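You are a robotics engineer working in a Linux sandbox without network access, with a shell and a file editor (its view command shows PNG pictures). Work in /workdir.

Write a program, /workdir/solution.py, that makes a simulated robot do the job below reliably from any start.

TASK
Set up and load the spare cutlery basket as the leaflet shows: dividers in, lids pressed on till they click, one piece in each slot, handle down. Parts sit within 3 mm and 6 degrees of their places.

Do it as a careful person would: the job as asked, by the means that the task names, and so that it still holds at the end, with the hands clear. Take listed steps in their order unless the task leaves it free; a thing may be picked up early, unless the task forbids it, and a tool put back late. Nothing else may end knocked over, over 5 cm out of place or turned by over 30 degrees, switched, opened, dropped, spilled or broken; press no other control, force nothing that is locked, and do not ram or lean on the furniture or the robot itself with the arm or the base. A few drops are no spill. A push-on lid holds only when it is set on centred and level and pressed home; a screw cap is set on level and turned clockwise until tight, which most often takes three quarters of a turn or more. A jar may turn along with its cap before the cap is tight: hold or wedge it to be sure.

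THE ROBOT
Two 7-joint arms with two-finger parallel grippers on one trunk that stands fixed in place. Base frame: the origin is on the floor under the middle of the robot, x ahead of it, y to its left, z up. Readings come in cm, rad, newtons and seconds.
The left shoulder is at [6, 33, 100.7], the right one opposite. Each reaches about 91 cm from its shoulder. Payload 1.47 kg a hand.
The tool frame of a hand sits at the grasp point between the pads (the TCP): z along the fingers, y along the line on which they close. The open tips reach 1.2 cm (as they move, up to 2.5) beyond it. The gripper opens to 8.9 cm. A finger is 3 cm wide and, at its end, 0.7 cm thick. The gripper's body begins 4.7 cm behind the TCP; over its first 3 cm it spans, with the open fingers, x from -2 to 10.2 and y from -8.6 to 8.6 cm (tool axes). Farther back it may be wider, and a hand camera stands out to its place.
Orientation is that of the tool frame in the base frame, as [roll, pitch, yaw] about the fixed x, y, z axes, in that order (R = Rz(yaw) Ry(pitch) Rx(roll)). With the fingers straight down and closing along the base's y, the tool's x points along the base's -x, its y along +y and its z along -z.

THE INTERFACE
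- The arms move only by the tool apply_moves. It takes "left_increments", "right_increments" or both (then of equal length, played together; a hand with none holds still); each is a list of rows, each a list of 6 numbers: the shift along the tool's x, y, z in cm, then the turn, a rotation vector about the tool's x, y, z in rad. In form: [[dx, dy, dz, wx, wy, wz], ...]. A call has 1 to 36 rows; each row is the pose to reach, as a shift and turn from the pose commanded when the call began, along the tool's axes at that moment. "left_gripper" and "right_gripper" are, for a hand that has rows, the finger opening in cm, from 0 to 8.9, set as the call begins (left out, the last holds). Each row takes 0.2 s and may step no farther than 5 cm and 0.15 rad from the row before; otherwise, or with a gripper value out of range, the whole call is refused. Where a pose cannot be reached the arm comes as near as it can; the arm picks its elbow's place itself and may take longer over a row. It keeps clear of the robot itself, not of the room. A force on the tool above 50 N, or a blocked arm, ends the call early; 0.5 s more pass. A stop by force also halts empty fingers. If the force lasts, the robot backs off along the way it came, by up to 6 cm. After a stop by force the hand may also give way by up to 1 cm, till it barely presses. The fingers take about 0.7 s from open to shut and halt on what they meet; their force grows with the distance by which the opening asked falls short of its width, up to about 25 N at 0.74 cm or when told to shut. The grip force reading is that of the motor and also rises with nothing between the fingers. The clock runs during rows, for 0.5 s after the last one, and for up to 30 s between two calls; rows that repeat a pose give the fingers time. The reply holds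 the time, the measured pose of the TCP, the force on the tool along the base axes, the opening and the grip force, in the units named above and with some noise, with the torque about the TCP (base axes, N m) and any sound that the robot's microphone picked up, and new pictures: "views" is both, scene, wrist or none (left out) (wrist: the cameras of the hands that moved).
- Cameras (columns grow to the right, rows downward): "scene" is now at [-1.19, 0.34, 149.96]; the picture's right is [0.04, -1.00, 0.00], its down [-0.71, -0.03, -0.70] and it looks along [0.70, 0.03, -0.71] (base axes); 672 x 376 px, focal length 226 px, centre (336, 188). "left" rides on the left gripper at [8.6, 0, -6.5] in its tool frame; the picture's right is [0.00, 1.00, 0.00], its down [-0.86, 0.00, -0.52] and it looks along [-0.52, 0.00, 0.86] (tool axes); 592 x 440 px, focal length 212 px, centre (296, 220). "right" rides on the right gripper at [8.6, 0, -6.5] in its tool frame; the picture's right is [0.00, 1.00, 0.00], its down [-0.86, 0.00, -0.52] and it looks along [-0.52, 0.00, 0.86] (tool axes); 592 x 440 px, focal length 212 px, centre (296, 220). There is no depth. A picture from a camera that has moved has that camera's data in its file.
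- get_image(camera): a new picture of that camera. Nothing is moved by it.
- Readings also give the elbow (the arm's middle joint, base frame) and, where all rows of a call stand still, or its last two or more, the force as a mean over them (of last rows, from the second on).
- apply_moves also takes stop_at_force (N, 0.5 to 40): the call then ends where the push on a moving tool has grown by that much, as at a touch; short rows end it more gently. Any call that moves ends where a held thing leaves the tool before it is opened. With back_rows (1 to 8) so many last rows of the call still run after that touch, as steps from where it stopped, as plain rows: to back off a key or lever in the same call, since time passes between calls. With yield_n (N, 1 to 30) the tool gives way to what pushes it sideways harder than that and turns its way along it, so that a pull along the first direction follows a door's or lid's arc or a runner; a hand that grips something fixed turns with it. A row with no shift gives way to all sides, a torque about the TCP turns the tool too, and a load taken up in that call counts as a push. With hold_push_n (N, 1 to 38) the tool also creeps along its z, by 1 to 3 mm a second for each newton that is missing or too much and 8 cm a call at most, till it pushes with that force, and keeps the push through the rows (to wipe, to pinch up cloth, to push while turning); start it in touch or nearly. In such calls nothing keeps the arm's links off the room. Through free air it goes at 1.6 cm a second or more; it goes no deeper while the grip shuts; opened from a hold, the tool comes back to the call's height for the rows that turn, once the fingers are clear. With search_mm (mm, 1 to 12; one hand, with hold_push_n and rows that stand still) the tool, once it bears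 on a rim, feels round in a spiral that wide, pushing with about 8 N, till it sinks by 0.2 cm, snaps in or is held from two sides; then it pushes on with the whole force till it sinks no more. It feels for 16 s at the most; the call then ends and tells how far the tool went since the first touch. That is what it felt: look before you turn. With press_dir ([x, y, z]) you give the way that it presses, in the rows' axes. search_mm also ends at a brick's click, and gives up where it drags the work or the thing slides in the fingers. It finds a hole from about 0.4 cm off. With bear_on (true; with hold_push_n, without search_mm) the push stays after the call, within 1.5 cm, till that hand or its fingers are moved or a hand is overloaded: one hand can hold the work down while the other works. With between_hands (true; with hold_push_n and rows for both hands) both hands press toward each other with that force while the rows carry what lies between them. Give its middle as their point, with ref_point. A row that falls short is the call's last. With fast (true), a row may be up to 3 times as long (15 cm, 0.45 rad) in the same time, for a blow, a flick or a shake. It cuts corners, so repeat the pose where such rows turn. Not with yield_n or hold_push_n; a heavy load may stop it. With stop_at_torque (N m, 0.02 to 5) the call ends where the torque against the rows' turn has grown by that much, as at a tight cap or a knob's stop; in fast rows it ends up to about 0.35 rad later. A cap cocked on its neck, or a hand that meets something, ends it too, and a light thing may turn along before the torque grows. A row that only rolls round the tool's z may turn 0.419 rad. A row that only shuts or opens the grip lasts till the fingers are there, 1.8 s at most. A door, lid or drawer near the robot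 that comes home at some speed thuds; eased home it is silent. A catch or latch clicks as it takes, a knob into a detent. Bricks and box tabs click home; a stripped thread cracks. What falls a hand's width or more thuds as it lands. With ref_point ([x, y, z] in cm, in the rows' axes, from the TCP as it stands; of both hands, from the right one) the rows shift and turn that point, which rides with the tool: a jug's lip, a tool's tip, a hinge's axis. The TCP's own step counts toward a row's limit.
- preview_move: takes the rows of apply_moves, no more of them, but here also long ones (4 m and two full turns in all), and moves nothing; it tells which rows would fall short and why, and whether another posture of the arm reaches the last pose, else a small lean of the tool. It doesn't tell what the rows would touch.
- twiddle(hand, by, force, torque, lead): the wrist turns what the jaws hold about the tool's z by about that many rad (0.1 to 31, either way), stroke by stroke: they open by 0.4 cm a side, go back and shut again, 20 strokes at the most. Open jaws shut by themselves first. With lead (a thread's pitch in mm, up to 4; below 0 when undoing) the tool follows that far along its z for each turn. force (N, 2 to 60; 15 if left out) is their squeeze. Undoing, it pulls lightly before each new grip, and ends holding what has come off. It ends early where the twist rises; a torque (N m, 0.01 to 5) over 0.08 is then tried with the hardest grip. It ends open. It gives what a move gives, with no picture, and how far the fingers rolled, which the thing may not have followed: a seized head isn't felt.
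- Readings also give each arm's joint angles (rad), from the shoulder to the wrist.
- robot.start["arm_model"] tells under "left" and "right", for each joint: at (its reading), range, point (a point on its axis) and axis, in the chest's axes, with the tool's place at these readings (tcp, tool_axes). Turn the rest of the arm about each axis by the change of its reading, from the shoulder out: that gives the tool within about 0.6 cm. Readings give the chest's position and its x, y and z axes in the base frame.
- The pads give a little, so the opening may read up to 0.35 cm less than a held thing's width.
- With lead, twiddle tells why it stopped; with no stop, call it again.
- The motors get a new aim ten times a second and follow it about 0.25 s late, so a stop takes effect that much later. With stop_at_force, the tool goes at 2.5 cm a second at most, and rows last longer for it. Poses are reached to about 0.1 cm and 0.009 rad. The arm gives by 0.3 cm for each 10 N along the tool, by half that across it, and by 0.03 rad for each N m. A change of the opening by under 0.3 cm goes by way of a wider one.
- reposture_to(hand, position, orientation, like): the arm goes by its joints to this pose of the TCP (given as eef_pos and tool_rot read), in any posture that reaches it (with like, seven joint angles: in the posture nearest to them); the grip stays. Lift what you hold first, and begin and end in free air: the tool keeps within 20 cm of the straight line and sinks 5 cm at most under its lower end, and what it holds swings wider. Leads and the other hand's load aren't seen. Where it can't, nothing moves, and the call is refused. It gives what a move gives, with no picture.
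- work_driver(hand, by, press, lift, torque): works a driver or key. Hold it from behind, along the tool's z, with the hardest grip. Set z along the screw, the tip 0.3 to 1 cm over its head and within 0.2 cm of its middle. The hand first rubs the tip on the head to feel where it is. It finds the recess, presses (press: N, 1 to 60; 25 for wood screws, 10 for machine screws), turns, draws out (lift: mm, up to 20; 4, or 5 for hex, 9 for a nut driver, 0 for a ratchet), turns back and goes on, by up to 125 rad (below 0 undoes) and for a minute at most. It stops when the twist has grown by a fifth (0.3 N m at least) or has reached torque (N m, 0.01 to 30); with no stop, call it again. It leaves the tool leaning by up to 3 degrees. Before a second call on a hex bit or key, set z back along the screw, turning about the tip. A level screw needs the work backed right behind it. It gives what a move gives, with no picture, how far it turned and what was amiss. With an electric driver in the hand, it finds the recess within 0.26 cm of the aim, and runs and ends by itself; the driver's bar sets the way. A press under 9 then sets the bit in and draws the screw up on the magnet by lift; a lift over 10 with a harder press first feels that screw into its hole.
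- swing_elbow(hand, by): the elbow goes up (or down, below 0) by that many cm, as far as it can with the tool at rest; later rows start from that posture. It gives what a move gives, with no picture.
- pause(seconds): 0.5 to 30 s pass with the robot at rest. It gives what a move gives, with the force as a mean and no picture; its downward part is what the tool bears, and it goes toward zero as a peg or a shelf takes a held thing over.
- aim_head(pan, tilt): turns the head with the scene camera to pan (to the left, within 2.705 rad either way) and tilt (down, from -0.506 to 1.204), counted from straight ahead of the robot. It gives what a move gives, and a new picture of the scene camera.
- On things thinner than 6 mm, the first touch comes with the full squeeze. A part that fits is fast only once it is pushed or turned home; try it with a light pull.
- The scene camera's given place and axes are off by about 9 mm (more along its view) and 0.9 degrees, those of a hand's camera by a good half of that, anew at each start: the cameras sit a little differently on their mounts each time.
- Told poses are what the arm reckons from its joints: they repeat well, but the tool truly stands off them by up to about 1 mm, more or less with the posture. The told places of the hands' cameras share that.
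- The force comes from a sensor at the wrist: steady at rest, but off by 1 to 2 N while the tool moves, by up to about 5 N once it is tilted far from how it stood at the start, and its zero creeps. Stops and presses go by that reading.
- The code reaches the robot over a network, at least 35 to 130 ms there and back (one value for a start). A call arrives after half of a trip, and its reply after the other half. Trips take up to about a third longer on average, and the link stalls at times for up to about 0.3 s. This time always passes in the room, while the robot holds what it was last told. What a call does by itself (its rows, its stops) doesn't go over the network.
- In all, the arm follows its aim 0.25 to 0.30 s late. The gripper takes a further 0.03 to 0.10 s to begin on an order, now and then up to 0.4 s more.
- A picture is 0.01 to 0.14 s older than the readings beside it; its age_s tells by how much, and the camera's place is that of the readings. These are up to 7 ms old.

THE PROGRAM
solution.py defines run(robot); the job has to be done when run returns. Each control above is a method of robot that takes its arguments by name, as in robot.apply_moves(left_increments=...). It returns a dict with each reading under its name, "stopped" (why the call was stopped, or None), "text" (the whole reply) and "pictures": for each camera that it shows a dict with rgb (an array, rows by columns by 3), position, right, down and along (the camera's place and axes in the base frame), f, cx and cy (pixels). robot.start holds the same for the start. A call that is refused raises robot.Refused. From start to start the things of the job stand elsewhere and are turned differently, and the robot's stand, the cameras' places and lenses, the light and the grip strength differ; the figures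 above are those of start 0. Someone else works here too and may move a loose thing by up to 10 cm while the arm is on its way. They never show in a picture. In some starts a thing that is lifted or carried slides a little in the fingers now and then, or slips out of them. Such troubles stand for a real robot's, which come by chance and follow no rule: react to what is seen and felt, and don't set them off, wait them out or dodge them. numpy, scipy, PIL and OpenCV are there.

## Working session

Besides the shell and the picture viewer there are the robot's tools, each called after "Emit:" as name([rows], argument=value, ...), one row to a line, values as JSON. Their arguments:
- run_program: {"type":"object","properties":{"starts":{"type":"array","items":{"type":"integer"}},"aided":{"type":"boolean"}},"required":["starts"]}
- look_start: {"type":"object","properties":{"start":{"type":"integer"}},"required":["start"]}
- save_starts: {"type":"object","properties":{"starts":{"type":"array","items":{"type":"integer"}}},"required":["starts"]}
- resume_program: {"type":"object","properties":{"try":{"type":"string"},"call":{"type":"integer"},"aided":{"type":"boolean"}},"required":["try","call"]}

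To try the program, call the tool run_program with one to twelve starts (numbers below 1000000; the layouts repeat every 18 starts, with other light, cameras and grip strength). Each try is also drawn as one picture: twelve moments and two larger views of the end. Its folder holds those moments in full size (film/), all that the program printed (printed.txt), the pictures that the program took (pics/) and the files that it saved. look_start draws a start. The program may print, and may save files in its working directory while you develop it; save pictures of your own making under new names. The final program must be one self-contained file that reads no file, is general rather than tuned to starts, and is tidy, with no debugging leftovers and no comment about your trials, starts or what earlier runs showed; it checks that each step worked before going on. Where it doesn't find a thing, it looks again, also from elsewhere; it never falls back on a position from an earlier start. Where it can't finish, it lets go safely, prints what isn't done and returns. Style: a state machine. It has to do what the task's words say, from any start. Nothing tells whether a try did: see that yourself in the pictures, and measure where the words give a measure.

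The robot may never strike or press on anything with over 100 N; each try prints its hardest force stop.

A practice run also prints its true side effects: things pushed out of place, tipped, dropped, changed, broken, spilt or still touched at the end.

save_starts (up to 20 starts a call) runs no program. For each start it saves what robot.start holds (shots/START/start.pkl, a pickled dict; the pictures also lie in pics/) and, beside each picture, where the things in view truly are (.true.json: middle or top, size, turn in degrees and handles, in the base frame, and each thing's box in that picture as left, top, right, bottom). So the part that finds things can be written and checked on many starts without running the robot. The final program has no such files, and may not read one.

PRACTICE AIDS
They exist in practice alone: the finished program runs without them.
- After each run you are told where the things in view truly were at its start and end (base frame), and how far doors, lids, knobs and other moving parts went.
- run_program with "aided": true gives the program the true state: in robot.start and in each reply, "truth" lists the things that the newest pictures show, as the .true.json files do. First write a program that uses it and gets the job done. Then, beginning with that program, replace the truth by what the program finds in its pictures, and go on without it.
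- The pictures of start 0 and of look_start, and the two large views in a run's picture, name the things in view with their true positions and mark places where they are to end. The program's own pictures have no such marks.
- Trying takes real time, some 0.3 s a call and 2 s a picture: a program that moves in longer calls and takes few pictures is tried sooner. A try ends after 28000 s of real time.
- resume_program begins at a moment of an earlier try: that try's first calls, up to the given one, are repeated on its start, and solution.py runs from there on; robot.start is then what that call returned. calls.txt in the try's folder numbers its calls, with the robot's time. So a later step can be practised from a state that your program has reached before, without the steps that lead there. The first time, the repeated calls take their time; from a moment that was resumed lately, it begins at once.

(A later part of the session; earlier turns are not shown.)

```bash
cd /workdir && cat src/d_arm.py
```

```text
# ---------------------------------------------------------------- moving

class Trouble(Exception):
    """A step did not go as planned."""


class NoWay(Trouble):
    """No move was found that serves, or the robot would not make it."""


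class Displaced(Trouble):
    """The basket is not where it was."""


class Part:
    """One part: its kind, and its pose on the table or, while it is held, in the tool frame."""

    def __init__(self, kind, pose):
        self.kind, self.pose = kind, pose

    @property
    def fallen(self):
        return self.pose[2, 2] < np.cos(np.radians(14))

    def boxes(self, frame=np.eye(4), margin=0.0):
        return boxes_at(frame @ self.pose, self.kind.boxes, margin)


class Linkage:
    """An arm's joints: where they put the tool, and which angles suit a pose best."""

    # The easy range of each joint, the strain per radian beyond it, and the strain per radian within.
    EASY = np.array([(-1.4, -0.9, -1.0, 1.15, -1.5, -0.9, -2.5), (1.4, 1.3, 1.0, 2.7, 1.5, 1.8, 2.5)])
    BEYOND = np.array((1.0, 1.0, 1.0, 3.3, 1.0, 2.0, 3.0))
    WITHIN = np.array((0.05, 0.05, 0.45, 0.0, 0.3, 0.05, 0.1))
    SEEDS = np.array([(0, 0.3, 0, 1.7, swivel, bend, roll) for swivel, bend in ((0, 1), (1.3, 0.6), (-1.3, 0.6))
                      for roll in (-2, 0, 2)], float)

    def __init__(self, model, chest):
        self.rest, self.limits = np.array(model["at"]), np.array(model["range"]).T + ((0.12,), (-0.12,))
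        self.limits[0, 3] = 0.7
        self.points = placed(chest, model["point"])
        self.axes = unit(np.array(model["axis"])) @ chest[:3, :3].T
        self.tool = chest @ pose_of(model["tcp"], np.transpose(model["tool_axes"]))
        self.wall_y = -np.inf

    def forward(self, angles):
        """For each row of angles: the tool's pose, and each joint's point and axis."""
        frames, points, axes = np.tile(np.eye(4), (len(angles), 1, 1)), [], []
        for point, axis, change in zip(self.points, self.axes, (angles - self.rest).T):
            points.append(frames[:, :3, :3] @ point + frames[:, :3, 3])
            axes.append(frames[:, :3, :3] @ axis)
            joint = np.tile(np.eye(4), (len(angles), 1, 1))
            joint[:, :3, :3] = Rotation.from_rotvec(change[:, None] * axis).as_matrix()
            joint[:, :3, 3] = point - joint[:, :3, :3] @ point
            frames = frames @ joint
        return frames @ self.tool, np.stack(points, 1), np.stack(axes, 1)

    def wall_room(self, points, axes):
        """How far the elbow, the forearm's bulge and the wrist keep from the wall on the right."""
        return np.min([points[:, 3, 1] - 7, (points - 7.5 * axes)[:, 5, 1] - 6.5, points[:, 6, 1] - 5], 0) - self.wall_y

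    def solve(self, goals, angles, ease=(3.0,) * 22):
        """From these angles on, reach each goal, easing the joints on the way; gives angles and strains.

        Strain also comes of being near the wall, or near a posture in which the joints line up.
        """
        for weight in (*ease, *[0.003] * 8):
            tools, points, axes = self.forward(angles)
            twist = Rotation.from_matrix(goals[:, :3, :3] @ tools[:, :3, :3].transpose(0, 2, 1)).as_rotvec()
            miss = np.c_[goals[:, :3, 3] - tools[:, :3, 3], 20 * twist]
            effect = np.concatenate([np.cross(axes, tools[:, None, :3, 3] - points), 20 * axes], 2)
            beyond = angles - np.clip(angles, *self.EASY)
            slope = self.BEYOND ** 2 * beyond + self.WITHIN ** 2 * angles
            stiffness = weight * (self.BEYOND ** 2 * (beyond != 0) + self.WITHIN ** 2) + 1
            step = np.linalg.solve(effect @ effect.transpose(0, 2, 1) + stiffness[:, None] * np.eye(7),
                                   effect @ miss[..., None] - weight * slope[..., None])[..., 0]
            angles = np.clip(angles + step / np.maximum(np.abs(step).max(1, keepdims=True) / 0.4, 1), *self.limits)
        strains = (((self.BEYOND * beyond) ** 2 + (self.WITHIN * angles) ** 2).sum(1)
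                   + 1.5 * np.maximum(1 - np.linalg.svd(effect, compute_uv=False)[:, -1] / 3, 0) ** 2
                   + 6 * np.maximum(1 - self.wall_room(points, axes) / 4, 0) ** 2)
        return angles, np.where(np.linalg.norm(miss, axis=1) < 0.15, strains, np.inf)

    def postures(self, goals):
        """For each goal, the angles and strains of the postures that the seeds lead to."""
        angles, strains = self.solve(np.repeat(goals, len(self.SEEDS), 0), np.tile(self.SEEDS, (len(goals), 1)))
        return angles.reshape(len(goals), -1, 7), strains.reshape(len(goals), -1)

    def strains(self, goals):
        """How hard each goal is to reach: about 0 if easy, over 2 if awkward, infinite if out of reach."""
        return self.postures(goals)[1].min(1)

    def swings(self, first, last, count):
        """That many swings from one posture to another, each ending on the straight line between them.

        Gives each one's last pose and angles, and the tool's way; nothing if the tool would stray far.
        """
        angles = np.linspace(first, last, count + 1)
        poses = self.forward(angles)[0]
        poses[:, :3, 3] = np.linspace(poses[0, :3, 3], poses[-1, :3, 3], count + 1)
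        angles, strains = self.solve(poses, angles, ease=(0.003,) * 6)
        ways = [self.forward(np.linspace(*pair, 24 // count + 1)) for pair in zip(angles, angles[1:])]
        for tools, *joints in ways:
            places, room = tools[:, :3, 3], self.wall_room(*joints)
            astray = np.linalg.norm(places - np.linspace(places[0], places[-1], len(places)), axis=1).max()
            sinks = places[:, 2].min() < places[[0, -1], 2].min() - 4
            if astray > 16 or sinks or room.min() < min(room[0], 1.0) or np.isinf(strains[1:]).any():
                return [], []
        return list(zip(poses[1:], angles[1:])), np.concatenate([way[0] for way in ways])


class Link:
    """The robot's controls, and the newest readings."""

    def __init__(self, robot):
        self.robot, self.readings = robot, dict(robot.start)

    def call(self, control, **arguments):
        try:
            reply = getattr(self.robot, control)(**arguments)
        except self.robot.Refused as refusal:
            raise NoWay(f"{control} was refused: {refusal}") from None
        self.readings.update(reply)
        return reply


class Arm:
    """One arm, with its camera and what it holds."""

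    # How far to rise before a swing, to sink after it, and to draw back toward the robot for it.
    DETOURS = ((0, 0, 0), (0, 5, 0), (5, 0, 0), (5, 5, 0), (10, 0, 0), (10, 5, 0), (5, 10, 0), (10, 10, 0), (10, 5, 6),
               (10, 10, 6), (16, 5, 0), (16, 10, 0), (16, 10, 10), (22, 10, 0), (22, 18, 0), (22, 18, 10),
               (22, 22, 16), (3, 5, 6), (5, 10, 10))

    def __init__(self, link, side):
        readings = link.readings
        self.link, self.side, self.sign = link, side, 1 if side == "left" else -1
        self.linkage = Linkage(readings["arm_model"][side],
                               pose_of(readings["chest position"], np.transpose(readings["chest axes"])))
        self.correction, self.load, self.grip, self.heard = np.eye(4), None, None, ""
        self.scatter, self.twists = np.zeros(3), []

    def reading(self, name):
        return np.array(self.link.readings[f"{self.side}_{name}"], float)

    @property
    def pose(self):
        return pose_of(self.reading("eef_pos"), Rotation.from_euler("xyz", self.reading("tool_rot")).as_matrix())

    @property
    def opening(self):
        return float(self.reading("gripper_width"))

    @property
    def aim(self):
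        """The pose last commanded, from which rows count: the tool stands a little off it."""
        return shift(*-self.scatter) @ self.pose

    def boxes(self):
        """The hand and what it holds, in the tool frame."""
        return hand_boxes(self.opening) + (self.load.boxes() if self.load else [])

    def holding_at(self, pose):
        """The tool's pose that brings the load to this pose."""
        return pose @ inverse(self.load.pose)

    def setting_down(self, spot):
        """The tool's pose that brings the load to a spot, or as near above it as the mat lets the hand come."""
        tool = self.holding_at(spot)
        return raised(tool, max(MAT_Z - placed(tool, skin(hand_boxes(self.opening), 99))[:, 2].min(), 0))

    def pads(self):
        """The place between the pads, in the load's frame: there it slides and tilts most easily."""
        return shift(*placed(inverse(self.load.pose), (0, 0, 1.5)))

    def roll_load(self, degrees):
        """Take the load as turned about its length, and so as no longer held fit to be put in."""
        self.load.pose = self.load.pose @ turn("x", degrees)
        self.grip = self.grip._replace(tool=inverse(self.load.pose), last=False)

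    def sight_load(self, views, spread, screens=(), reach=10.0, shape=None):
        """Measure how the load, or that shape of it, sits in the fingers."""
        kind = self.load.kind
        fit = refine(views, self.pose @ self.load.pose, shape or kind, spread, screens, reach, self.pads())
        if fit.share < 0.35:
            raise Trouble(f"the {kind.name} does not sit in the fingers as it should")
        self.load.pose = inverse(self.pose) @ fit.pose

    def match_load(self, views, spans, screens=(), head=True):
        """Find how far a piece has slid and tilted in the fingers."""
        pose = match_piece(views, self.pose @ self.load.pose, self.load.kind, self.pads(), spans, screens, head)
        self.load.pose = inverse(self.pose) @ pose

    def match_divider(self, view, spread):
        """Find how a divider sits in the fingers, if the picture shows its face; spread is along the tool's axes."""
        fit = match_mesh([view], self.pose @ self.load.pose, self.pose @ shift(z=1.5), spread)
        if fit.share > PLAIN_MESH:
            before, self.load.pose = self.load.pose, inverse(self.pose) @ fit.pose
            if apart(before, self.load.pose)[1] > 90:
                self.roll_load(0)
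                raise NoWay("the divider is the other way up")

    def sight_hanging(self, view):
        """Measure how a piece hangs from its head."""
        self.match_load([view], (1.2, 0, 14, 3.2), head=False)
        self.sight_load([view], (0.03, 0.1, 0.05, 0.01, 1, 2), reach=6.0)
        before = likely_twist(self.twists)
        self.twists.append(before + twist_of(view, self.pose @ self.load.pose, self.load.kind))
        self.load.pose = self.load.pose @ turn("x", likely_twist(self.twists) - before)

    def look(self):
        picture = self.link.call("get_image", camera=self.side)["pictures"][self.side]
        return View(picture, self.pose, self.opening, self.correction)

    def order(self, control, goal, **arguments):
        """Give an order that moves the arm to a goal; tells whether a touch ended it."""
        moving = apart(self.pose, goal)[0] > 0.3
        reply = self.link.call(control, **arguments)
        miss = self.pose[:3, 3] - goal[:3, 3]
        self.scatter = 0.65 * miss * (np.linalg.norm(miss) < 0.2)
        self.heard += reply["text"]
        lost = "left the tool" in reply["text"]
        if self.load and (self.opening < 0.15 or lost and f"({self.side} hand)" in reply["text"]):
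            self.load = None
            raise Trouble("the part slipped out of the fingers")
        if "out of reach" in reply["text"]:
            raise NoWay(f"the {self.side} arm fell short")
        if moving and (lost or reply["stopped"] and "stop_at_force" not in arguments):
            raise Trouble(f"the {self.side} arm was stopped: {reply['stopped']}")
        return bool(reply["stopped"])

    def move(self, *legs, grip=None, limit=None, push=None):
        """Go straight to each (pose, cm per row), bearing down by push N; tells whether a touch of limit N ended it."""
        waypoints = [self.aim]
        for goal, pace in legs:
            start, step = waypoints[-1], step_between(waypoints[-1], goal)
            count = int(np.ceil(max(np.linalg.norm(step[:3]) / pace, np.linalg.norm(step[3:]) / 0.1) - 1e-3))
            waypoints += [start @ nudge(step * (index + 1) / count) for index in range(count)]
        waypoints = waypoints[1:] + waypoints[-1:]
        options = {"stop_at_force": limit, "hold_push_n": push, f"{self.side}_gripper": grip}
        options = {name: value for name, value in options.items() if value is not None}
        for first in range(0, len(waypoints), 36):
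            rows = waypoints[first:first + 36]
            options[f"{self.side}_increments"] = [step_between(self.aim, pose).tolist() for pose in rows]
            if self.order("apply_moves", rows[-1], **options):
                return True
        return False

    def open(self, opening):
        self.load = None
        if abs(self.opening - opening) > 0.3:
            self.move(grip=opening)

    def close(self, load, grip):
        self.move(grip=0.0)
        if self.opening < 0.2 or abs(self.opening - grip.width) > 0.33 + 0.04 * grip.width:
            raise Trouble(f"the fingers did not get hold of the {load.kind.name}")
        self.load, self.grip, self.twists = load, grip, []

    def back_off(self):
        """Let go of anything but the load, and rise till the hand and the load are well above the lids."""
        self.move(grip=0.0 if self.load else min(self.opening + 1.2, 8.8))
        lowest = placed(self.pose, skin(self.boxes()))[:, 2].min()
        rise = MAT_Z + BASKET.top + (4 if self.load else 9) - lowest
        if rise > 0:
            self.move((raised(self.pose, rise), 2))

    def travel(self, goal, obstacles):
        """Swing by the joints to a pose, in shorter swings if the robot will not make a long one."""
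        route = self.route(goal, obstacles, (1, 3))
        try:
            self.follow(*route)
        except NoWay:
            self.follow(*self.route(goal, obstacles, (3,)))

    def follow(self, before, swings, after):
        if before:
            self.move(*[(pose, 3.5) for pose in before])
        for pose, angles in swings:
            self.order("reposture_to", pose, hand=self.side, position=pose[:3, 3].tolist(), like=angles.tolist(),
                       orientation=Rotation.from_matrix(pose[:3, :3]).as_euler("xyz").tolist())
        if after:
            self.move(*[(pose, 3.0) for pose in after])

    def route(self, goal, obstacles, counts):
        """A free way to a pose: straight moves as far as need be, one of counts swings, and straight moves."""
        def room(tools):
            return clearance(np.vstack([placed(tool, points) for tool in tools]), obstacles)

        starts = np.array([shift(-back, 0, rise) @ self.pose for rise, _, back in self.DETOURS])
        ends = np.array([shift(-back / 2, 0, fall) @ goal for _, fall, back in self.DETOURS])
        now, points = np.tile(self.reading("joint angles"), (len(starts), 1)), skin(self.boxes(), 1.5)
        firsts, first_strains = self.linkage.solve(starts, now, ease=(0.003,) * 6)
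        [postures], [strains] = self.linkage.postures(np.array([goal]))
        costs = strains + 0.12 * np.abs(postures - now[0]).max(1)
        for posture in postures[np.unique(costs.round(2), return_index=True)[1][:3]]:
            lasts, last_strains = self.linkage.solve(ends, np.tile(posture, (len(ends), 1)), ease=(3.0,) * 4)
            for wanted, count, (index, (rise, fall, back)) in product((3.0, 1.5), counts, enumerate(self.DETOURS)):
                if np.isinf(last_strains[index]) or (rise and np.isinf(first_strains[index])):
                    continue
                needed = min(wanted, room([starts[index], ends[index]]) - 0.2)
                swings, way = self.linkage.swings(firsts[index], lasts[index], count) if needed > 1.0 else ([], [])
                if swings and room(way) >= needed:
                    return ([raised(starts[0], rise - back / 2), starts[index]] if rise else [],
                            swings[:-1] + [(ends[index], lasts[index])],
                            [raised(goal, fall - back / 4), goal] if fall else [])
        raise NoWay(f"the {self.side} arm found no free way")
```

```bash
cd /workdir && cat src/e_bench.py
```

```text
# ---------------------------------------------------------------- what is known of the table

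TABLE = box((25, 130), (-90, 90), (MAT_Z - 10, MAT_Z))
# In the frame of the basket as first found: where loose parts may lie, the room that the leaflet may
# take up, and the wall to the right of the table.
WORKTOP = box((-23.5, 10.5), (-58, 58), (-1, 1))
LEAFLET = box((10.5, 45), (-35, 35), (0, 27))
WALL = box((-90, 45), (-80, -64.5), (-70, 90))


def middle_of(part):
    return placed(part.pose, part.kind.boxes[0].pose[:3, 3])


def settled(pose):
    """A part's measured pose, taken as level unless it clearly tilts."""
    return pose if pose[2, 2] < np.cos(np.radians(3.5)) else levelled(pose, pose[2, 3])


def is_new(part, others):
    return clearance([middle_of(part)], [one for other in others for one in other.boxes()]) > 0.6


class Bench:
    """The basket, the parts that are in it and those that are loose, as last seen."""

    def __init__(self):
        self.basket = self.home = self.front = None
        self.loose, self.holders, self.stands, self.fitted = [], [], [], []

    @property
    def worktop(self):
        return boxes_at(self.home, [WORKTOP])[0]

    def loaded_basket(self):
        return boxes_at(self.basket, BASKET.body) + [one for part in self.fitted for one in part.boxes(self.basket)]

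    def obstacles(self, but=None):
        """Everything on the table but one loose part."""
        if self.basket is None:
            return [box((25, 130), (-90, 90), (MAT_Z, MAT_Z + 12))]
        loose = [one for part in self.loose if part is not but for one in part.boxes()]
        return self.holders + boxes_at(self.home, [LEAFLET, WALL]) + self.loaded_basket() + loose

    def note_loose(self, parts):
        """Take these for the loose parts; the first ones seen also tell where the stands and rails are."""
        self.loose = sorted(parts, key=lambda part: -part.pose[1, 3])
        if self.front is None:
            self.holders = [one for part in parts for one in boxes_at(settled(part.pose), part.kind.holder)]
            dividers = [part.pose[:3, 3] for part in parts if part.kind is DIVIDER]
            self.front = shift(*np.median(dividers or [placed(self.basket, (-16, 0, 0))], axis=0)[:2], MAT_Z)

    def gather(self, parts, view, kind, middle_y, half_y):
        """Add to some parts the other loose ones of a kind that a picture shows in a stretch of the table."""
        centre = placed(self.home, (-8, middle_y, 0))[:2]
        for pose in find_parts(view, kind, centre, (24, half_y), self.loaded_basket()):
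            if is_new(Part(kind, pose), parts):
                parts.append(Part(kind, pose))

    def standing(self, frame):
        """The boxes of the cutlery that stands in the basket."""
        return [one for part in self.fitted if part.kind in PIECES for one in part.boxes(frame)]

    def fit_basket(self, view, guess, spread, screens=()):
        assembly = Assembly([(part.kind, part.pose) for part in self.fitted if part.kind not in PIECES])
        screens = list(screens) + self.standing(guess)
        return surest(refine([view], guess, assembly, spread, screens, reach, shift(z=BASKET.top)) for reach in (4, 10))

    def find_basket(self, view, centre):
        """Look for the basket all round a place; tells whether it is there."""
        guesses = guess_baskets(view, centre) + ([] if self.basket is None else [self.basket])
        pose, share = surest(self.fit_basket(view, guess, (1, 1, 0.7, 1, 1, 3)) for guess in guesses)
        if share > 0.55:
            self.basket = levelled(pose @ shift(z=BASKET.top), MAT_Z)
            self.home = self.basket if self.home is None else self.home
        return share > 0.55

    def sight_basket(self, view, screens=()):
        """The basket's pose as this picture shows it."""
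        fit = self.fit_basket(view, self.basket, (0.5, 0.5, 0.15, 0.3, 0.3, 2), screens)
        if fit.share < 0.5:
            raise Displaced("the basket is not where it was")
        self.basket = levelled(fit.pose @ shift(z=BASKET.top), MAT_Z)
        return levelled(fit.pose @ shift(z=BASKET.top), fit.pose[2, 3])

    def sight_lid(self, view, place):
        """The basket's pose, that of a lid near this place in the basket's frame, and the share seen of it."""
        basket = self.sight_basket(view, boxes_at(self.basket @ place, LID.boxes, 0.2))
        fit = refine([view], basket @ place, LID, (0.4, 0.4, 0.4, 3, 3, 3))
        return basket, inverse(basket) @ fit.pose, fit.share

    def sight_loose(self, view, part, expected):
        """A loose part's pose from close by; of poses that are the same for it, the one nearest to expected."""
        kind, centre = part.kind, middle_of(part)
        if kind is DIVIDER and part.fallen:
            fit = match_mesh([view], expected, expected @ kind.boxes[0].pose, (0.5, 0.1, 0.5, 1.5, 3, 1.5))
            near = [fit.pose if fit.share > PLAIN_MESH else expected]
        else:
            near = [pose for pose in find_parts(view, kind, centre[:2], (9, 9), self.loaded_basket(), expected)
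                    if np.linalg.norm(middle_of(Part(kind, pose)) - centre) < 2]
        if not near:
            raise Trouble(f"the {kind.name} is not where it was")
        props = boxes_at(self.basket, BASKET.body)
        pose = resting_pose(view, near[0], kind, props) @ face_up(expected) if kind in PIECES else settled(near[0])
        return min((pose @ turn("z", flip) for flip in kind.flips), key=lambda one: apart(one, expected)[1])


# ---------------------------------------------------------------- planning

# Which arm takes which loose part, by which end and which of its grips; and whether it only lays the part
# down to be taken anew.
Plan = namedtuple("Plan", "cost arm part flip grip relay", defaults=(None, None, 0, 0, False))
# The grip with which the other hand takes a part over, and the pose in which it is offered.
Passing = namedtuple("Passing", "cost grip offer", defaults=(None, None))


def camera_at(place, way, lean):
    """The tool's pose that puts its camera at a place, toward the heading way and leaning that way."""
    return shift(*place) @ turn("z", way) @ tool_over(0, 0, lean, depth=0) @ shift(-8.6, 0, 6.5)


def crowding(points, obstacles, wanted):
    """A cost for points that come nearer to something than wanted; infinite where they touch."""
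    room = clearance(points, obstacles)
    return 3 * max(1 - room / wanted, 0) if room > 0 else np.inf


def reach_costs(arm, tools, distance):
    """The arm's greatest strain on the way to each tool pose from that far back."""
    goals = np.array([backed(tool, distance * part) for tool in tools for part in (0, 0.5, 1)])
    return arm.linkage.strains(goals).reshape(-1, 3).max(1) if len(goals) else np.zeros(0)


def grip_costs(arm, pose, grips):
    """How well the arm can hold a part at this pose with each grip."""
    return reach_costs(arm, [pose @ grip.tool for grip in grips], 10) + [grip.dislike for grip in grips]


def approach_cost(kind, pose, grip, obstacles):
    """How close the open hand comes to other things on its way to a grip; infinite if there is no room."""
    tool = pose @ grip.tool
    if np.isinf(grip.dislike) or tool[2, 2] > -0.6:
        return np.inf
    if placed(tool, hand_skin(grip.width))[:, 2].min() < floor_under(kind, pose) - 0.05:
        return np.inf
    way = [placed(backed(tool, distance), hand_skin(grip.opening)) for distance in (-grip.sink, 3)]
    return crowding(np.vstack(way), obstacles, 0.6)


def cheapest(options, costs, aim):
    if not np.isfinite(costs).any():
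        raise NoWay(f"there is no way to {aim}")
    return options[int(np.argmin(costs))]


def ways_to_take(bench, arms, part, tried):
    """Plans that only pick a part up, each with its grip; one like a tool pose already tried costs more."""
    def hindrance(grip):
        repeats = sum(np.less(apart(pose @ grip.tool, tool), (1.2, 8)).all() for tool in tried)
        return approach_cost(kind, pose, grip, obstacles) + 1.5 * repeats

    kind, obstacles, ways = part.kind, bench.obstacles(but=part), []
    for flip in kind.flips:
        pose = settled(part.pose) @ turn("z", flip)
        grips = kind.grips(pose)
        costs = [hindrance(grip) if grip.dislike < MAKESHIFT else np.inf for grip in grips]
        if min(costs) >= 1.5:
            costs = [hindrance(grip) for grip in grips]
        free = np.flatnonzero(np.isfinite(costs))
        for arm in arms:
            strains = grip_costs(arm, pose, [grips[index] for index in free])
            ways += [(Plan(costs[index] + strain, arm, part, flip, index), grips[index])
                     for index, strain in zip(free, strains)]
    return sorted(ways, key=lambda way: way[0].cost)


def plan_passing(bench, giver, held, taker, step, most=np.inf):
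    """The cheapest way to hand over a part held with some grip and put it in, unless that costs more than most."""
    grips, giving = step.kind.last_grips(), boxes_at(held.tool, hand_boxes(held.opening))
    costs = (np.minimum(grip_costs(taker, bench.basket @ step.place, grips), 20)
             + [crowding(placed(grip.tool, hand_skin(grip.opening)), giving, 1.5) for grip in grips])
    cost, grip = costs.min(), grips[costs.argmin()]
    if cost + 0.5 >= most:
        return Passing(np.inf)
    offers = [bench.front @ offer for offer in step.kind.offers(taker.sign, held)]
    points, obstacles = skin(giving + boxes_at(grip.tool, hand_boxes(grip.opening)), 1.5), [TABLE] + bench.obstacles()
    wrists = placed(held.tool, (0, 0, -20)) - placed(grip.tool, (0, 0, -20))
    crossing = [max(12 - giver.sign * offer[1, :3] @ wrists, 0) for offer in offers]
    costs = (reach_costs(giver, [offer @ held.tool for offer in offers], 5)
             + reach_costs(taker, [offer @ grip.tool for offer in offers], 8)
             + [crowding(placed(offer, points), obstacles, 2.5) for offer in offers] + crossing)
    return Passing(cost + costs.min(), grip, offers[costs.argmin()])


def plan_step(bench, arms, step, tried):
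    """The cheapest plan for a step.  Parts are preferred in their order, and a fallen one before the rest."""
    kind, place, best = step.kind, bench.basket @ step.place, Plan(np.inf)
    relaying = min(grip_costs(arm, place, kind.last_grips()).min() for arm in arms) + (3 if kind is LID else 5)
    for index, part in enumerate(part for part in bench.loose if part.kind is kind):
        rank = index + 3 * (not part.fallen)
        for plan, grip in ways_to_take(bench, arms, part, tried) if best.cost > rank + 4 else []:
            cost, taker = plan.cost + rank, arms[plan.arm is arms[0]]
            if cost >= best.cost:
                break
            if grip.last:
                placing = grip_costs(plan.arm, place, [grip])[0]
            else:
                placing = plan_passing(bench, plan.arm, grip, taker, step, min(best.cost - cost, relaying)).cost
            plan = plan._replace(cost=cost + min(placing, relaying), relay=relaying < placing)
            best = min(best, plan, key=lambda one: one.cost)
    return best


def plan_turning(bench, arm, goal):
    """Where a load can be turned on its way to a goal, so that it is carried low: at the side, if there is room."""
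    beside = shift(y=arm.pose[1, 3] - goal[1, 3]) @ goal
    crowded = crowding(placed(beside, skin(arm.boxes(), 1.5)), [TABLE] + bench.obstacles(), 3.0)
    fit = apart(beside, goal)[0] > 8 and not crowded and arm.linkage.strains(np.array([beside]))[0] < 1
    return beside if fit else None


def plan_spot(bench, arm, taker):
    """Where an arm can put its load for the taker to pick it up: in a stand, or on a free spot of the table."""
    kind, obstacles = arm.load.kind, bench.obstacles()
    if kind is DIVIDER and arm.opening < 1:
        spots = [stand @ turn("z", flip) for stand in bench.stands for flip in kind.flips]
        obstacles = [one for one in obstacles if not any(one is holder for holder in bench.holders)]
    else:
        spots = [bench.front @ shift(x, y) @ lying
                 for x in (0, -2.5, 4) for y in range(-48, 49, 6) for lying in kind.lying]
    spots = [spot for spot in spots if arm.holding_at(spot)[2, 2] < 0]
    tools = [arm.setting_down(spot) for spot in spots]
    points = np.vstack([hand_skin(arm.grip.opening), skin(arm.load.boxes(), 0.35)])
    costs = reach_costs(arm, tools, 6) + [(tool @ arm.load.pose - spot)[2, 3] ** 2 for tool, spot in zip(tools, spots)]
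    for index in np.flatnonzero(np.isfinite(costs)):
        costs[index] += crowding(placed(tools[index], points), obstacles, 1.0)
        costs[index] += 0.02 * np.linalg.norm(spots[index][:2, 3] - bench.front[:2, 3])
    best, least = None, np.inf
    for index in np.argsort(costs):
        if costs[index] + 1 < least:
            ways = ways_to_take(bench, [taker], Part(kind, spots[index]), [])
            cost = costs[index] + min([plan.cost for plan, _ in ways] + [10])
            best, least = (spots[index], cost) if cost < least else (best, least)
    if best is None:
        raise NoWay(f"there is no way to lay the {kind.name} down")
    return best


def plan_drag(bench, arms, part):
    """How to pull a part to where there is room to grip it: the arm, the tool's pose on it, and the shift."""
    kind, middle, obstacles = part.kind, middle_of(part), bench.obstacles(but=part)
    points = skin(part.boxes(shift(z=0.3)), 0.5)
    least_room = min(clearance(points, obstacles) - 0.05, 0)

    def pull_cost(pull):
        x, y, _ = placed(inverse(bench.worktop.pose) @ pull, middle)
        room = clearance(np.vstack([points + share * pull[:3, 3] for share in (0.5, 1)]), obstacles)
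        if room < least_room or not within(x, y, *bench.worktop.half[:2] - 4):
            return np.inf
        pose = pull @ part.pose
        gripping = min(approach_cost(kind, pose, grip, obstacles) + grip.dislike for grip in kind.grips(pose))
        return min(gripping, 10) - min(room, 2) + 0.2 * np.linalg.norm(pull[:3, 3])

    pulls = [shift(*placed(turn("z", way), (length, 0, 0))) for length in (2.5, 5) for way in range(0, 360, 30)]
    pull = cheapest(pulls, [pull_cost(pull) for pull in pulls], f"take a {kind.name}")
    options = [(arm, shift(*middle) @ turn("z", way) @ tool_over(0, kind.boxes[0].half.min() + corner_drop(lean), lean))
               for arm in arms for way in (0, 45, -45, 90, -90) for lean in (0, 15, 30, 45)]
    costs = [reach_costs(arm, [tool, pull @ tool], 8).max()
             + crowding(np.vstack([placed(one, hand_skin(0.0)) for one in (tool, pull @ tool)]), obstacles, 1.0)
             for arm, tool in options]
    return *cheapest(options, costs, f"reach a {kind.name}"), pull
```

```bash
cd /workdir && sed -n 1,270p src/f_job.py
```

```text
# ---------------------------------------------------------------- the job

class State(Enum):
    FIND_BASKET = auto()
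    CALIBRATE = auto()
    INSPECT = auto()
    SEARCH = auto()
    SURVEY = auto()
    CHOOSE = auto()
    DRAG = auto()
    PICK = auto()
    LAY_DOWN = auto()
    INSERT_DIVIDER = auto()
    SET_LID = auto()
    PRESS_LID = auto()
    HAND_OVER = auto()
    INSERT_PIECE = auto()
    RECOVER = auto()
    FINISH = auto()
    DONE = auto()


# For each step: how often it may go wrong, how often a grip may be set about, and how often the table is searched.
MOST_TROUBLES, MOST_TRIES, MOST_SEARCHES = 7, 14, 3


class Job:
    """The state machine.  Each state has a method of its name, which gives the next state."""

    def __init__(self, robot):
        link = Link(robot)
        self.arms = [Arm(link, "left"), Arm(link, "right")]
        self.bench, self.todo = Bench(), list(STEPS)
        self.parked, self.calibrated = [], []
        self.plan = self.arm = None
        self.troubles, self.tried, self.searches, self.overview = [], [], 0, []

    def run(self, state=State.FIND_BASKET):
        while state is not State.DONE:
            try:
                state = getattr(self, state.name.lower())()
            except Exception as trouble:
                print(f"{self.todo[0].label if self.todo else 'at the end'}: {trouble}")
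                self.troubles.append(trouble)
                state = State.DONE if state is State.FINISH else State.RECOVER

    # ------------------------------------------------------------ helpers

    @property
    def step(self):
        return self.todo[0]

    def other(self, arm):
        return self.arms[arm is self.arms[0]]

    def hands(self):
        return [one for arm in self.arms for one in boxes_at(arm.pose, hand_boxes(arm.opening), 0.15)]

    def lacking(self, kind, parts):
        """Whether fewer of a kind are among these parts than are still needed."""
        return sum(part.kind is kind for part in parts) < sum(step.kind is kind for step in self.todo)

    def go(self, arm, goal):
        """Bring one hand to a pose, with the other out of the way unless it offers a part."""
        other = self.other(arm)
        if not other.load:
            self.park(other)
        self.parked = [side for side in self.parked if side != arm.side]
        arm.travel(goal, [TABLE] + self.bench.obstacles() + boxes_at(other.pose, other.boxes()))

    def park(self, arm):
        if arm.side not in self.parked:
            other = self.other(arm)
            arm.travel(camera_at((40, 40 * arm.sign, MAT_Z + 39), -40 * arm.sign, 15),
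                       [TABLE] + self.bench.obstacles() + boxes_at(other.pose, other.boxes()))
            self.parked.append(arm.side)

    def look_from(self, place, lean=31):
        """A picture from a place, straight down unless the hand leans more, by the hand that gets there best."""
        arms = [arm for arm in self.arms if arm.load] or self.arms
        options = [(arm, camera_at(place, way, lean)) for arm in arms for way in (0, -35 * arm.sign)]
        costs = [arm.linkage.strains(np.array([tool]))[0] + 0.02 * abs(place[1] - 33 * arm.sign)
                 + 0.01 * abs(heading(tool)) for arm, tool in options]
        arm, tool = cheapest(options, costs, "look there")
        if not arm.load:
            arm.open(0.0)
        self.go(arm, tool)
        return arm.look()

    def lid_place(self):
        """Where the lid of this step's bay lies on the basket."""
        return next(part.pose for part in self.bench.fitted
                    if part.kind is LID and abs(part.pose[1, 3] - self.step.place[1, 3]) < 1)

    def pressing(self, arm, pose):
        """The tool's pose with its finger tips on top of this step's divider or lid, near the middle."""
        top = self.step.kind.top
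        presses = [Grip(tool_over(1.5 * np.cos(np.radians(lean)), top + corner_drop(lean), lean), dislike)
                   for lean, dislike in ((20, 0.0), (30, 0.2), (42, 0.6))]
        return pose @ cheapest(presses, grip_costs(arm, pose, presses), "press there").tool

    def step_done(self, pose):
        """Note the part as fitted.  Fallen parts may have leant on it, so they are to be found anew."""
        self.bench.fitted.append(Part(self.todo.pop(0).kind, pose))
        self.bench.loose = [part for part in self.bench.loose if not part.fallen]
        self.troubles, self.tried, self.searches = [], [], 0
        return State.CHOOSE

    # ------------------------------------------------------------ finding

    def find_basket(self):
        middle = np.array((68, -4)) if self.bench.basket is None else self.bench.basket[:2, 3]
        for x, y in middle + ((0, 0), (0, 24), (0, -24), (10, 0), (-10, 0)):
            if self.bench.find_basket(self.look_from((x - 14, y, MAT_Z + 40)), (x, y)):
                if self.arm:
                    return self.use_load() if self.arm.load else State.INSPECT
                for arm in self.arms:
                    arm.linkage.wall_y = placed(self.bench.home, WALL.pose[:3, 3] + WALL.half)[1]
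                return State.CALIBRATE
        raise Trouble("the basket is nowhere to be seen")

    def calibrate(self):
        """Each hand looks at the basket's rim from several sides, to learn how its camera sits."""
        for arm in sorted(self.arms, key=lambda arm: arm.side in self.parked):
            if arm.side in self.calibrated:
                continue
            side = arm.sign
            tools = [camera_at(placed(self.bench.basket, (x, y * side, BASKET.top + z)), way * side, lean)
                     for x, y, z, way, lean in ((-5, 2, 20, 0, 31), (-10, 10, 20, -90, 45),
                                                (-18, 4, 13, -170, -35), (-11, 13, 17, 90, -10))]
            arm.open(0.0)
            views = []
            for tool, strain in zip(tools, arm.linkage.strains(np.array(tools))):
                if np.isfinite(strain):
                    self.go(arm, tool)
                    views.append(arm.look())
            arm.correction, fit = calibrate(views, self.bench.basket)
            if len(views) < 2 or fit.share < 0.62:
                raise Trouble(f"the {arm.side} camera's pictures of the basket do not agree")
            self.bench.basket = levelled(fit.pose, MAT_Z)
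            self.calibrated.append(arm.side)
        return State.SEARCH

    def inspect(self):
        """After trouble, look or feel whether this step's part has come to its place all the same."""
        arm, kind, place = self.arm, self.step.kind, self.step.place
        if kind in PIECES:
            view = self.look_from(placed(self.bench.basket, (place[0, 3] - 20, place[1, 3], 27)), lean=55)
            there = stands_out(view, kind, self.bench.sight_basket(view) @ place)
            return self.step_done(place) if there else State.SEARCH
        tool = self.pressing(arm, self.bench.basket @ place)
        arm.open(0.0)
        self.go(arm, raised(tool, 8))
        arm.move((raised(tool, 1), 0.5), (raised(tool, -1), 0.2), limit=8)
        height = arm.pose[2, 3] - tool[2, 3]
        arm.move((raised(tool, max(height, 0) + 7) @ shift(-5), 3))
        if kind is LID:
            return State.PRESS_LID if -0.5 < height < 1.0 else State.SEARCH
        return self.step_done(place) if abs(height) < 0.45 else State.SEARCH

    def search(self):
        """Look the table over for loose parts, each time from other places.

        Each picture serves for the stretch below it, and for the rest where glare hides a handle from above.
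        """
        x, z, y = ((-21, 32, 33), (-12, 38, 26), (-26, 27, 38))[self.searches % 3]
        bench, wanted, parts = self.bench, self.step.kind, []
        self.searches, self.overview = self.searches + 1, []
        stretches = [(y, 33), (0, 0), (-y, -33)]
        for camera_y, middle_y in stretches[::-1] if "left" in self.parked else stretches:
            self.overview.append(self.look_from(placed(bench.home, (x, camera_y, z))))
            for kind in {step.kind for step in self.todo}:
                bench.gather(parts, self.overview[-1], kind, middle_y, 26 if middle_y else 16)
        for view in self.overview:
            if wanted in PIECES and self.lacking(wanted, parts):
                bench.gather(parts, view, wanted, 0, 59)
        covered = [part for part in bench.loose if part.kind is not wanted and self.lacking(part.kind, parts)
                   and is_new(part, parts)]
        if wanted not in PIECES and len(self.troubles) > 1 and self.tried:
            parts = [part for part in parts if part.kind is not wanted or is_new(part, [self.plan.part])]
        bench.note_loose(parts + covered)
        return State.SURVEY if wanted not in PIECES and self.lacking(wanted, parts) else State.CHOOSE

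    def survey(self):
        """Look from several sides at grey that no known part explains: a missing part may have fallen there."""
        bench, kind = self.bench, self.step.kind
        for x, y, _ in stray_spots(self.overview, bench.obstacles(), bench.worktop)[:2]:
            views = []
            for ahead, aside, lean in ((0, 14, 20), (-7, 0, 20), (8, 0, 0), (0, -14, 20)):
                with suppress(NoWay):
                    views.append(self.look_from((x + ahead, y + aside, MAT_Z + 24), lean))
            pose = find_fallen(views, kind, (x, y), bench.obstacles(), bench.worktop) if len(views) > 1 else None
            if pose is not None:
                bench.loose.insert(0, Part(kind, pose))
            if not self.lacking(kind, bench.loose):
                break
        return State.CHOOSE

    # ------------------------------------------------------------ taking a part

    def choose(self):
        """Settle the part, arm and grip for the next step."""
        if not self.todo or len(self.tried) >= MOST_TRIES:
            return State.FINISH
        kind = self.step.kind
        if self.lacking(kind, self.bench.loose) and self.searches < MOST_SEARCHES:
            return State.SEARCH
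        if not any(part.kind is kind for part in self.bench.loose):
            raise Trouble(f"no loose {kind.name} is to be seen")
        plan = plan_step(self.bench, self.arms, self.step, self.tried)
        if np.isinf(plan.cost):
            return State.DRAG
        self.plan, self.arm, plan.arm.heard = plan, plan.arm, ""
        return State.PICK

    def drag(self):
        """With shut finger tips on its face, pull a part that no grip can reach to where there is more room."""
        part = max((part for part in self.bench.loose if part.kind is self.step.kind), key=lambda part: part.fallen)
        arm, tool, pull = plan_drag(self.bench, self.arms, part)
        self.plan, self.arm = Plan(0, arm, part), arm
        self.tried.append(tool)
        arm.open(0.0)
        self.go(arm, raised(tool, 8))
        arm.move((raised(tool, 3), 2.5))
        if arm.move((raised(tool, 1), 0.4), (raised(tool, -0.6), 0.2), limit=3):
            arm.move((pull @ arm.pose, 0.4), push=4)
        arm.move((raised(arm.pose, 8), 3))
        return State.SEARCH

    def pick(self):
        """Look at the part again from just above, then take it.  Wide open fingers first feel for the mat."""
        arm, part, kind = self.arm, self.plan.part, self.step.kind
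        planned = settled(part.pose) @ turn("z", self.plan.flip)
        grip = kind.grips(planned)[self.plan.grip]
        self.tried.append(planned @ grip.tool)
        arm.open(grip.opening)
        self.go(arm, backed(planned @ grip.tool, 9))
        part.pose = self.bench.sight_loose(arm.look(), part, planned)
        grip = kind.grips(part.pose)[self.plan.grip]
        crowded = np.isinf(approach_cost(kind, part.pose, grip, self.bench.obstacles(but=part)))
        if crowded or apart(part.pose, planned)[1] > 15:
            return State.CHOOSE
        tool, feeling = part.pose @ grip.tool, grip.sink > 0.3
        arm.move((backed(tool, 3), 3))
        touched = arm.move((backed(tool, 0.6), 0.5), (backed(tool, -(grip.sink + 0.35) * feeling), 0.2), limit=4)
        if touched:
            short = (arm.pose - tool)[:3, 3] @ (backed(tool, 1) - tool)[:3, 3] + grip.sink
            if short > grip.slack:
                raise Trouble(f"the fingers met something above the {kind.name}")
            tool = backed(tool, short - 0.6 * grip.sink + 0.05)
        if touched or feeling:
            arm.move((tool, 1))
        arm.close(Part(kind, inverse(tool) @ part.pose), grip)
        self.bench.loose.remove(part)
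        if kind is DIVIDER and not part.fallen:
            self.bench.stands.append(part.pose)
        if kind in PIECES and arm.opening < grip.width:
            # It lay on its side: laid down askew, it will topple flat.
            arm.roll_load(30)
            self.plan = self.plan._replace(relay=True)
        arm.move((raised(tool, 2), 1), (raised(tool, 6), 2.5))
        return self.use_load()

    def use_load(self):
        """The state that goes on with the part in the hand."""
        if self.plan.relay:
            return State.LAY_DOWN
        if not self.arm.grip.last:
            return State.HAND_OVER
        return {DIVIDER: State.INSERT_DIVIDER, LID: State.SET_LID}.get(self.step.kind, State.INSERT_PIECE)
```

```bash
cd /workdir && sed -n 271,520p src/f_job.py
```

```text
    def lay_down(self):
        """Put the part down, to be taken by the other hand or anew by the same one."""
        self.set_aside(self.arm, self.other(self.plan.arm) if self.plan.relay else self.plan.arm)
        return State.CHOOSE

    def set_aside(self, arm, taker):
        """Set the load down for the taker.  A divider that does not stand there is to be found anew."""
        kind, opening, spot = arm.load.kind, arm.grip.opening, plan_spot(self.bench, arm, taker)
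        tool = arm.setting_down(spot)
        self.go(arm, raised(tool, 6))
        arm.move((raised(tool, 2), 2.5))
        arm.move((raised(tool, 0.6), 0.3), (raised(tool, -1), 0.15), limit=3)
        arm.open(opening)
        if kind is DIVIDER and Part(kind, spot).fallen:
            self.searches = 0
        else:
            self.bench.loose.insert(0, Part(kind, spot))
        arm.move((raised(tool, 8), 3))

    def hand_over(self):
        """One hand offers the part over the mat, and the other takes it with a grip for putting it in."""
        giver, taker = self.arm, self.other(self.arm)
        cost, grip, offer = plan_passing(self.bench, giver, giver.grip, taker, self.step)
        if np.isinf(cost):
            raise NoWay("there is no way to hand the part over")
        turning = plan_turning(self.bench, giver, giver.holding_at(offer))
        if turning is not None:
            with suppress(NoWay):
                self.go(giver, turning)
        self.go(giver, giver.holding_at(offer))
        taker.open(grip.opening)
        self.go(taker, offer @ grip.tool @ shift(z=-5.5))
        for leeway in (1.0, 1.0, 1.4, 2.0):
            self.sight_offer(giver, taker)
            tool = giver.pose @ giver.load.pose @ grip.tool
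            distance, angle = apart(tool, offer @ grip.tool)
            if distance < leeway and angle < 4 * leeway:
                break
            giver.move((giver.holding_at(offer), 1.5))
        else:
            raise Trouble("the part does not stay as it is offered")
        taker.move((tool @ shift(z=-3.5), 2))
        if taker.move((tool, 0.5), limit=4):
            raise Trouble("the fingers met the offered part")
        taker.close(Part(giver.load.kind, inverse(grip.tool)), grip)
        self.arm = taker
        giver.open(giver.grip.opening)
        giver.move((backed(giver.pose, 6) @ shift(z=-1), 2.5))
        return self.use_load()

    def sight_offer(self, giver, taker):
        """Measure how the offered part sits in the giver's fingers."""
        if giver.load.kind is DIVIDER:
            giver.match_divider(giver.look(), (0.4, 0.05, 0.5, 5, 12, 1))
        else:
            views, hands = (giver.look(), taker.look()), self.hands()
            against_mat = views[1].camera[2, 2] < 0
            giver.match_load(views, (1.5, 0.6, 24, 0), hands, head=against_mat)
            giver.sight_load(views[:1], (0.15, 0.2, 0.1, 0.5, 0.5, 0.7), hands, 6.0)
            if against_mat:
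                with suppress(Trouble):
                    giver.sight_load(views[1:], (0.15, 0.2, 0.1, 0.3, 1.5, 0.3), hands, 10.0, giver.load.kind.head)

    # ------------------------------------------------------------ dividers and lids

    def insert_divider(self):
        """Hold the divider over its grooves, where the other hand sees how it sits, and feel it in.

        Both cameras see the basket, by which the one's picture is brought in line with the other's.
        """
        arm, watcher, place = self.arm, self.other(self.arm), self.step.place
        mouth = BASKET.top - BASKET.floor
        above = raised(self.bench.basket @ place, mouth + 3.5)
        self.go(arm, arm.holding_at(above))
        tools = [above @ turn("z", way * watcher.sign) @ camera_at((-17, 0, 13), 0, lean)
                 for way in (-90, -70, -55) for lean in (60, 72)]
        self.go(watcher, cheapest(tools, watcher.linkage.strains(np.array(tools)), "see the divider's face"))
        for aside in [(0, 0)] + around(0.12):
            view, screens = watcher.look(), self.hands() + arm.load.boxes(arm.pose, 0.15)
            watched = self.bench.sight_basket(view, screens)
            basket = self.bench.sight_basket(arm.look(), screens)
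            view.camera = levelled(basket, 0) @ inverse(levelled(watched, 0)) @ view.camera
            arm.match_divider(view, (1, 0, 1, 0, 7, 0))
            seat = arm.holding_at(basket @ shift(*aside) @ place)
            arm.move((raised(seat, mouth + 2), 2), (raised(seat, mouth + 0.5), 1))
            if not arm.move((raised(seat, mouth - 1.2), 0.15), limit=4):
                break
            arm.move((raised(seat, mouth + 3.5), 1))
        else:
            raise Trouble("the divider does not go into its grooves")
        arm.move((raised(seat, 0.6), 0.5), (raised(seat, -0.4), 0.15), limit=6)
        if arm.pose[2, 3] > seat[2, 3] + 2:
            raise Trouble("the divider sticks half way")
        arm.open(arm.grip.opening)
        arm.move((raised(seat, 8), 3))
        view = arm.look()
        goal = self.bench.sight_basket(view) @ place
        fit = refine([view], goal, DIVIDER, (0.1, 0.3, 0.3, 0.1, 2, 2), reach=4.0, pivot=shift(z=DIVIDER.top))
        if fit.share < 0.4 or apart(fit.pose, goal)[0] > 0.5:
            raise Trouble("the divider is not seen in its grooves")
        return self.step_done(place)

    def set_lid(self):
        """Lower the lid over its two pegs; if it comes to rest on top of them, lift it and aim anew."""
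        arm, place = self.arm, self.step.place
        self.go(arm, raised(arm.holding_at(self.bench.basket @ place), 3.5))
        for aside in [(0, 0)] * 3 + around(0.12) + around(0.25):
            view = arm.look()
            arm.sight_load([view], (0.4, 0.2, 0.3, 1, 5, 1))
            basket = self.bench.sight_basket(view, arm.load.boxes(arm.pose, 0.15))
            seat = arm.holding_at(basket @ shift(*aside) @ place)
            distance, angle = apart(arm.pose, raised(seat, 3.2))
            if distance < 0.9 and angle < 2.5:
                arm.move((raised(seat, 1.3), 1))
                arm.move((raised(seat, -0.3), 0.1), limit=5)
                if arm.pose[2, 3] < seat[2, 3] + 0.5:
                    break
            arm.move((raised(seat, 3), 1))
        else:
            raise Trouble("the lid does not go over its pegs")
        arm.open(arm.grip.opening)
        arm.move((raised(seat, 7), 3))
        return State.PRESS_LID

    def press_lid(self):
        """Press on the lid's middle, beside the slot, till it clicks."""
        arm, place = self.arm, self.step.place
        basket, lid, share = self.bench.sight_lid(arm.look(), place)
        if share < 0.5 or np.linalg.norm((lid - place)[:2, 3]) > 0.35:
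            raise Trouble("the lid is not seen over its pegs")
        tool = self.pressing(arm, basket @ place)
        arm.move((raised(tool, 4), 3), grip=2.6)
        for force in (20, 30):
            arm.move((raised(tool, 0.9), 2))
            arm.move((raised(tool, -1.5), 0.12), limit=force)
            if "snap" in arm.heard or "click" in arm.heard:
                break
        else:
            raise Trouble("the lid did not click")
        arm.move((raised(tool, 7) @ shift(-5), 3))
        _, lid, share = self.bench.sight_lid(arm.look(), place)
        if share < 0.5 or apart(lid, place)[0] > 0.35:
            raise Trouble("the lid is not home")
        return self.step_done(shift(*lid[:2, 3], BASKET.top))

    # ------------------------------------------------------------ cutlery

    def insert_piece(self):
        """Lower the handle into its slot leaning, one corner first; draw that to the walls and right it.

        Where it touches tells how far off the lid truly is; if it then jams, it stood on the lid's top.
        """
        arm, kind, along = self.arm, self.step.kind, self.step.place[0, 3]
        slot = shift(along, 0, BASKET.floor - BASKET.top) @ turn("y", -90)
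        corner = shift(along - kind.half_thickness, -kind.width / 2, LID.top)

        def holding(x, y, z, lean=1.0):
            """The tool's pose for the handle's corner this far from its place in the slot's mouth."""
            leaning = corner @ shift(x, y, z) @ turn("y", -14 * lean) @ turn("x", 10 * lean) @ inverse(corner)
            return arm.holding_at(lid @ leaning @ raised(slot, MOUTH))

        lid = self.bench.basket @ self.lid_place()
        self.go(arm, holding(-10.5 - along, 0, 3.5))
        view = arm.look()
        arm.sight_hanging(view)
        if shows_back(view, arm.pose @ arm.load.pose, kind):
            arm.roll_load(180)
            return State.LAY_DOWN
        self.bench.sight_basket(view, arm.load.boxes(arm.pose, 0.15))
        basket = self.bench.basket
        lid = basket @ self.lid_place()
        arm.move((holding(LID.slots[-1] - along, 0.35, 3.3), 2.5), (holding(0.33, 0.35, 1.8), 1.5))
        tops = [0.0]
        for x in (0.33, 0.33, 0.33, 0.6, 0.0, 0.33):
            view = arm.look()
            arm.sight_hanging(view)
            lid, share = refine([view], basket @ self.lid_place(), LID, (0.15, 0.15, 0.01, 0.01, 0.01, 0.5),
                                arm.load.boxes(arm.pose, 0.15) + self.bench.standing(basket), 5.0)
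            if share < 0.4:
                raise Displaced("the slot is not where it was")
            lid = view.lifted(lid, corner[:3, 3], np.median(tops))
            distance, angle = apart(arm.pose, holding(0.33, 0.35, 1.8))
            if distance < 1.2 and angle < 4:
                if arm.move((holding(x, 0.35, 0.7), 0.4), (holding(x, 0.35, -1.0), 0.1), limit=2.5):
                    z = (arm.pose - holding(x, 0.35, 0))[2, 3]
                    tops.append(np.median(tops) + z)
                    lid = view.lifted(lid, corner[:3, 3], 0.8 * (z + 0.19))
                z = (arm.pose - holding(x, 0.35, 0))[2, 3]
                righting = [(holding(-0.2, -0.2, z - 0.6 * part, 1 - part), 2) for part in (0.25, 0.5, 0.75, 1)]
                if not arm.move((holding(-0.2, -0.2, z), 0.15), *righting, (holding(0, 0, z - 1.4, 0), 0.3), limit=7):
                    break
                arm.move((raised(arm.pose, 2), 0.5))
                arm.twists.clear()
            arm.move((holding(0.33, 0.35, 1.8), 1.5))
        else:
            raise Trouble("the handle does not go into its slot")
        seat, opening = arm.holding_at(lid @ slot), kind.head.width + 1.0
        hand, standing = skin(hand_boxes(opening), 0.4), self.bench.standing(basket)
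        height = next((height for height in np.arange(0.2, 4, 0.25)
                       if clearance(placed(raised(seat, height), hand), standing) > 0.4), 4.0)
        arm.move((raised(seat, height), 0.5), limit=5)
        if arm.pose[2, 3] > seat[2, 3] + height + 2:
            raise Trouble("the handle sticks in its slot")
        arm.open(opening)
        arm.move((arm.pose @ shift(z=-4), 2), (raised(arm.pose @ shift(z=-6), 2), 2.5))
        view = arm.look()
        if not stands_out(view, kind, self.bench.sight_basket(view) @ self.lid_place() @ slot):
            raise Trouble("the piece is not seen in its slot")
        return self.step_done(self.lid_place() @ slot)

    # ------------------------------------------------------------ trouble, and the end

    def clear_hands(self):
        for arm in sorted(self.arms, key=lambda arm: bool(arm.load)):
            if arm.side not in self.parked:
                arm.back_off()

    def recover(self):
        """Get the hands clear and take stock anew.  A load is put down, or by turns taken on by another way."""
        if len(self.troubles) > MOST_TROUBLES:
            return State.FINISH
        self.clear_hands()
        if not (self.arm and self.arm.load) or isinstance(self.troubles[-1], Displaced):
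            return State.FIND_BASKET
        blocked = [isinstance(trouble, NoWay) for trouble in self.troubles]
        if blocked[-1] and sum(blocked) % 2:
            self.park(self.arm)
            return self.use_load()
        return State.LAY_DOWN

    def finish(self):
        undone = [step.label for step in self.todo]
        print("Not done: " + ", ".join(undone) if undone else "The basket is set up and loaded.")
        if self.troubles:
            with suppress(Trouble):
                self.clear_hands()
        for arm in self.arms:
            try:
                if arm.load:
                    self.set_aside(arm, arm)
                self.park(arm)
            except Trouble as trouble:
                print(f"The {arm.side} hand stays where it is: {trouble}")
        return State.DONE


def run(robot):
    Job(robot).run()
```

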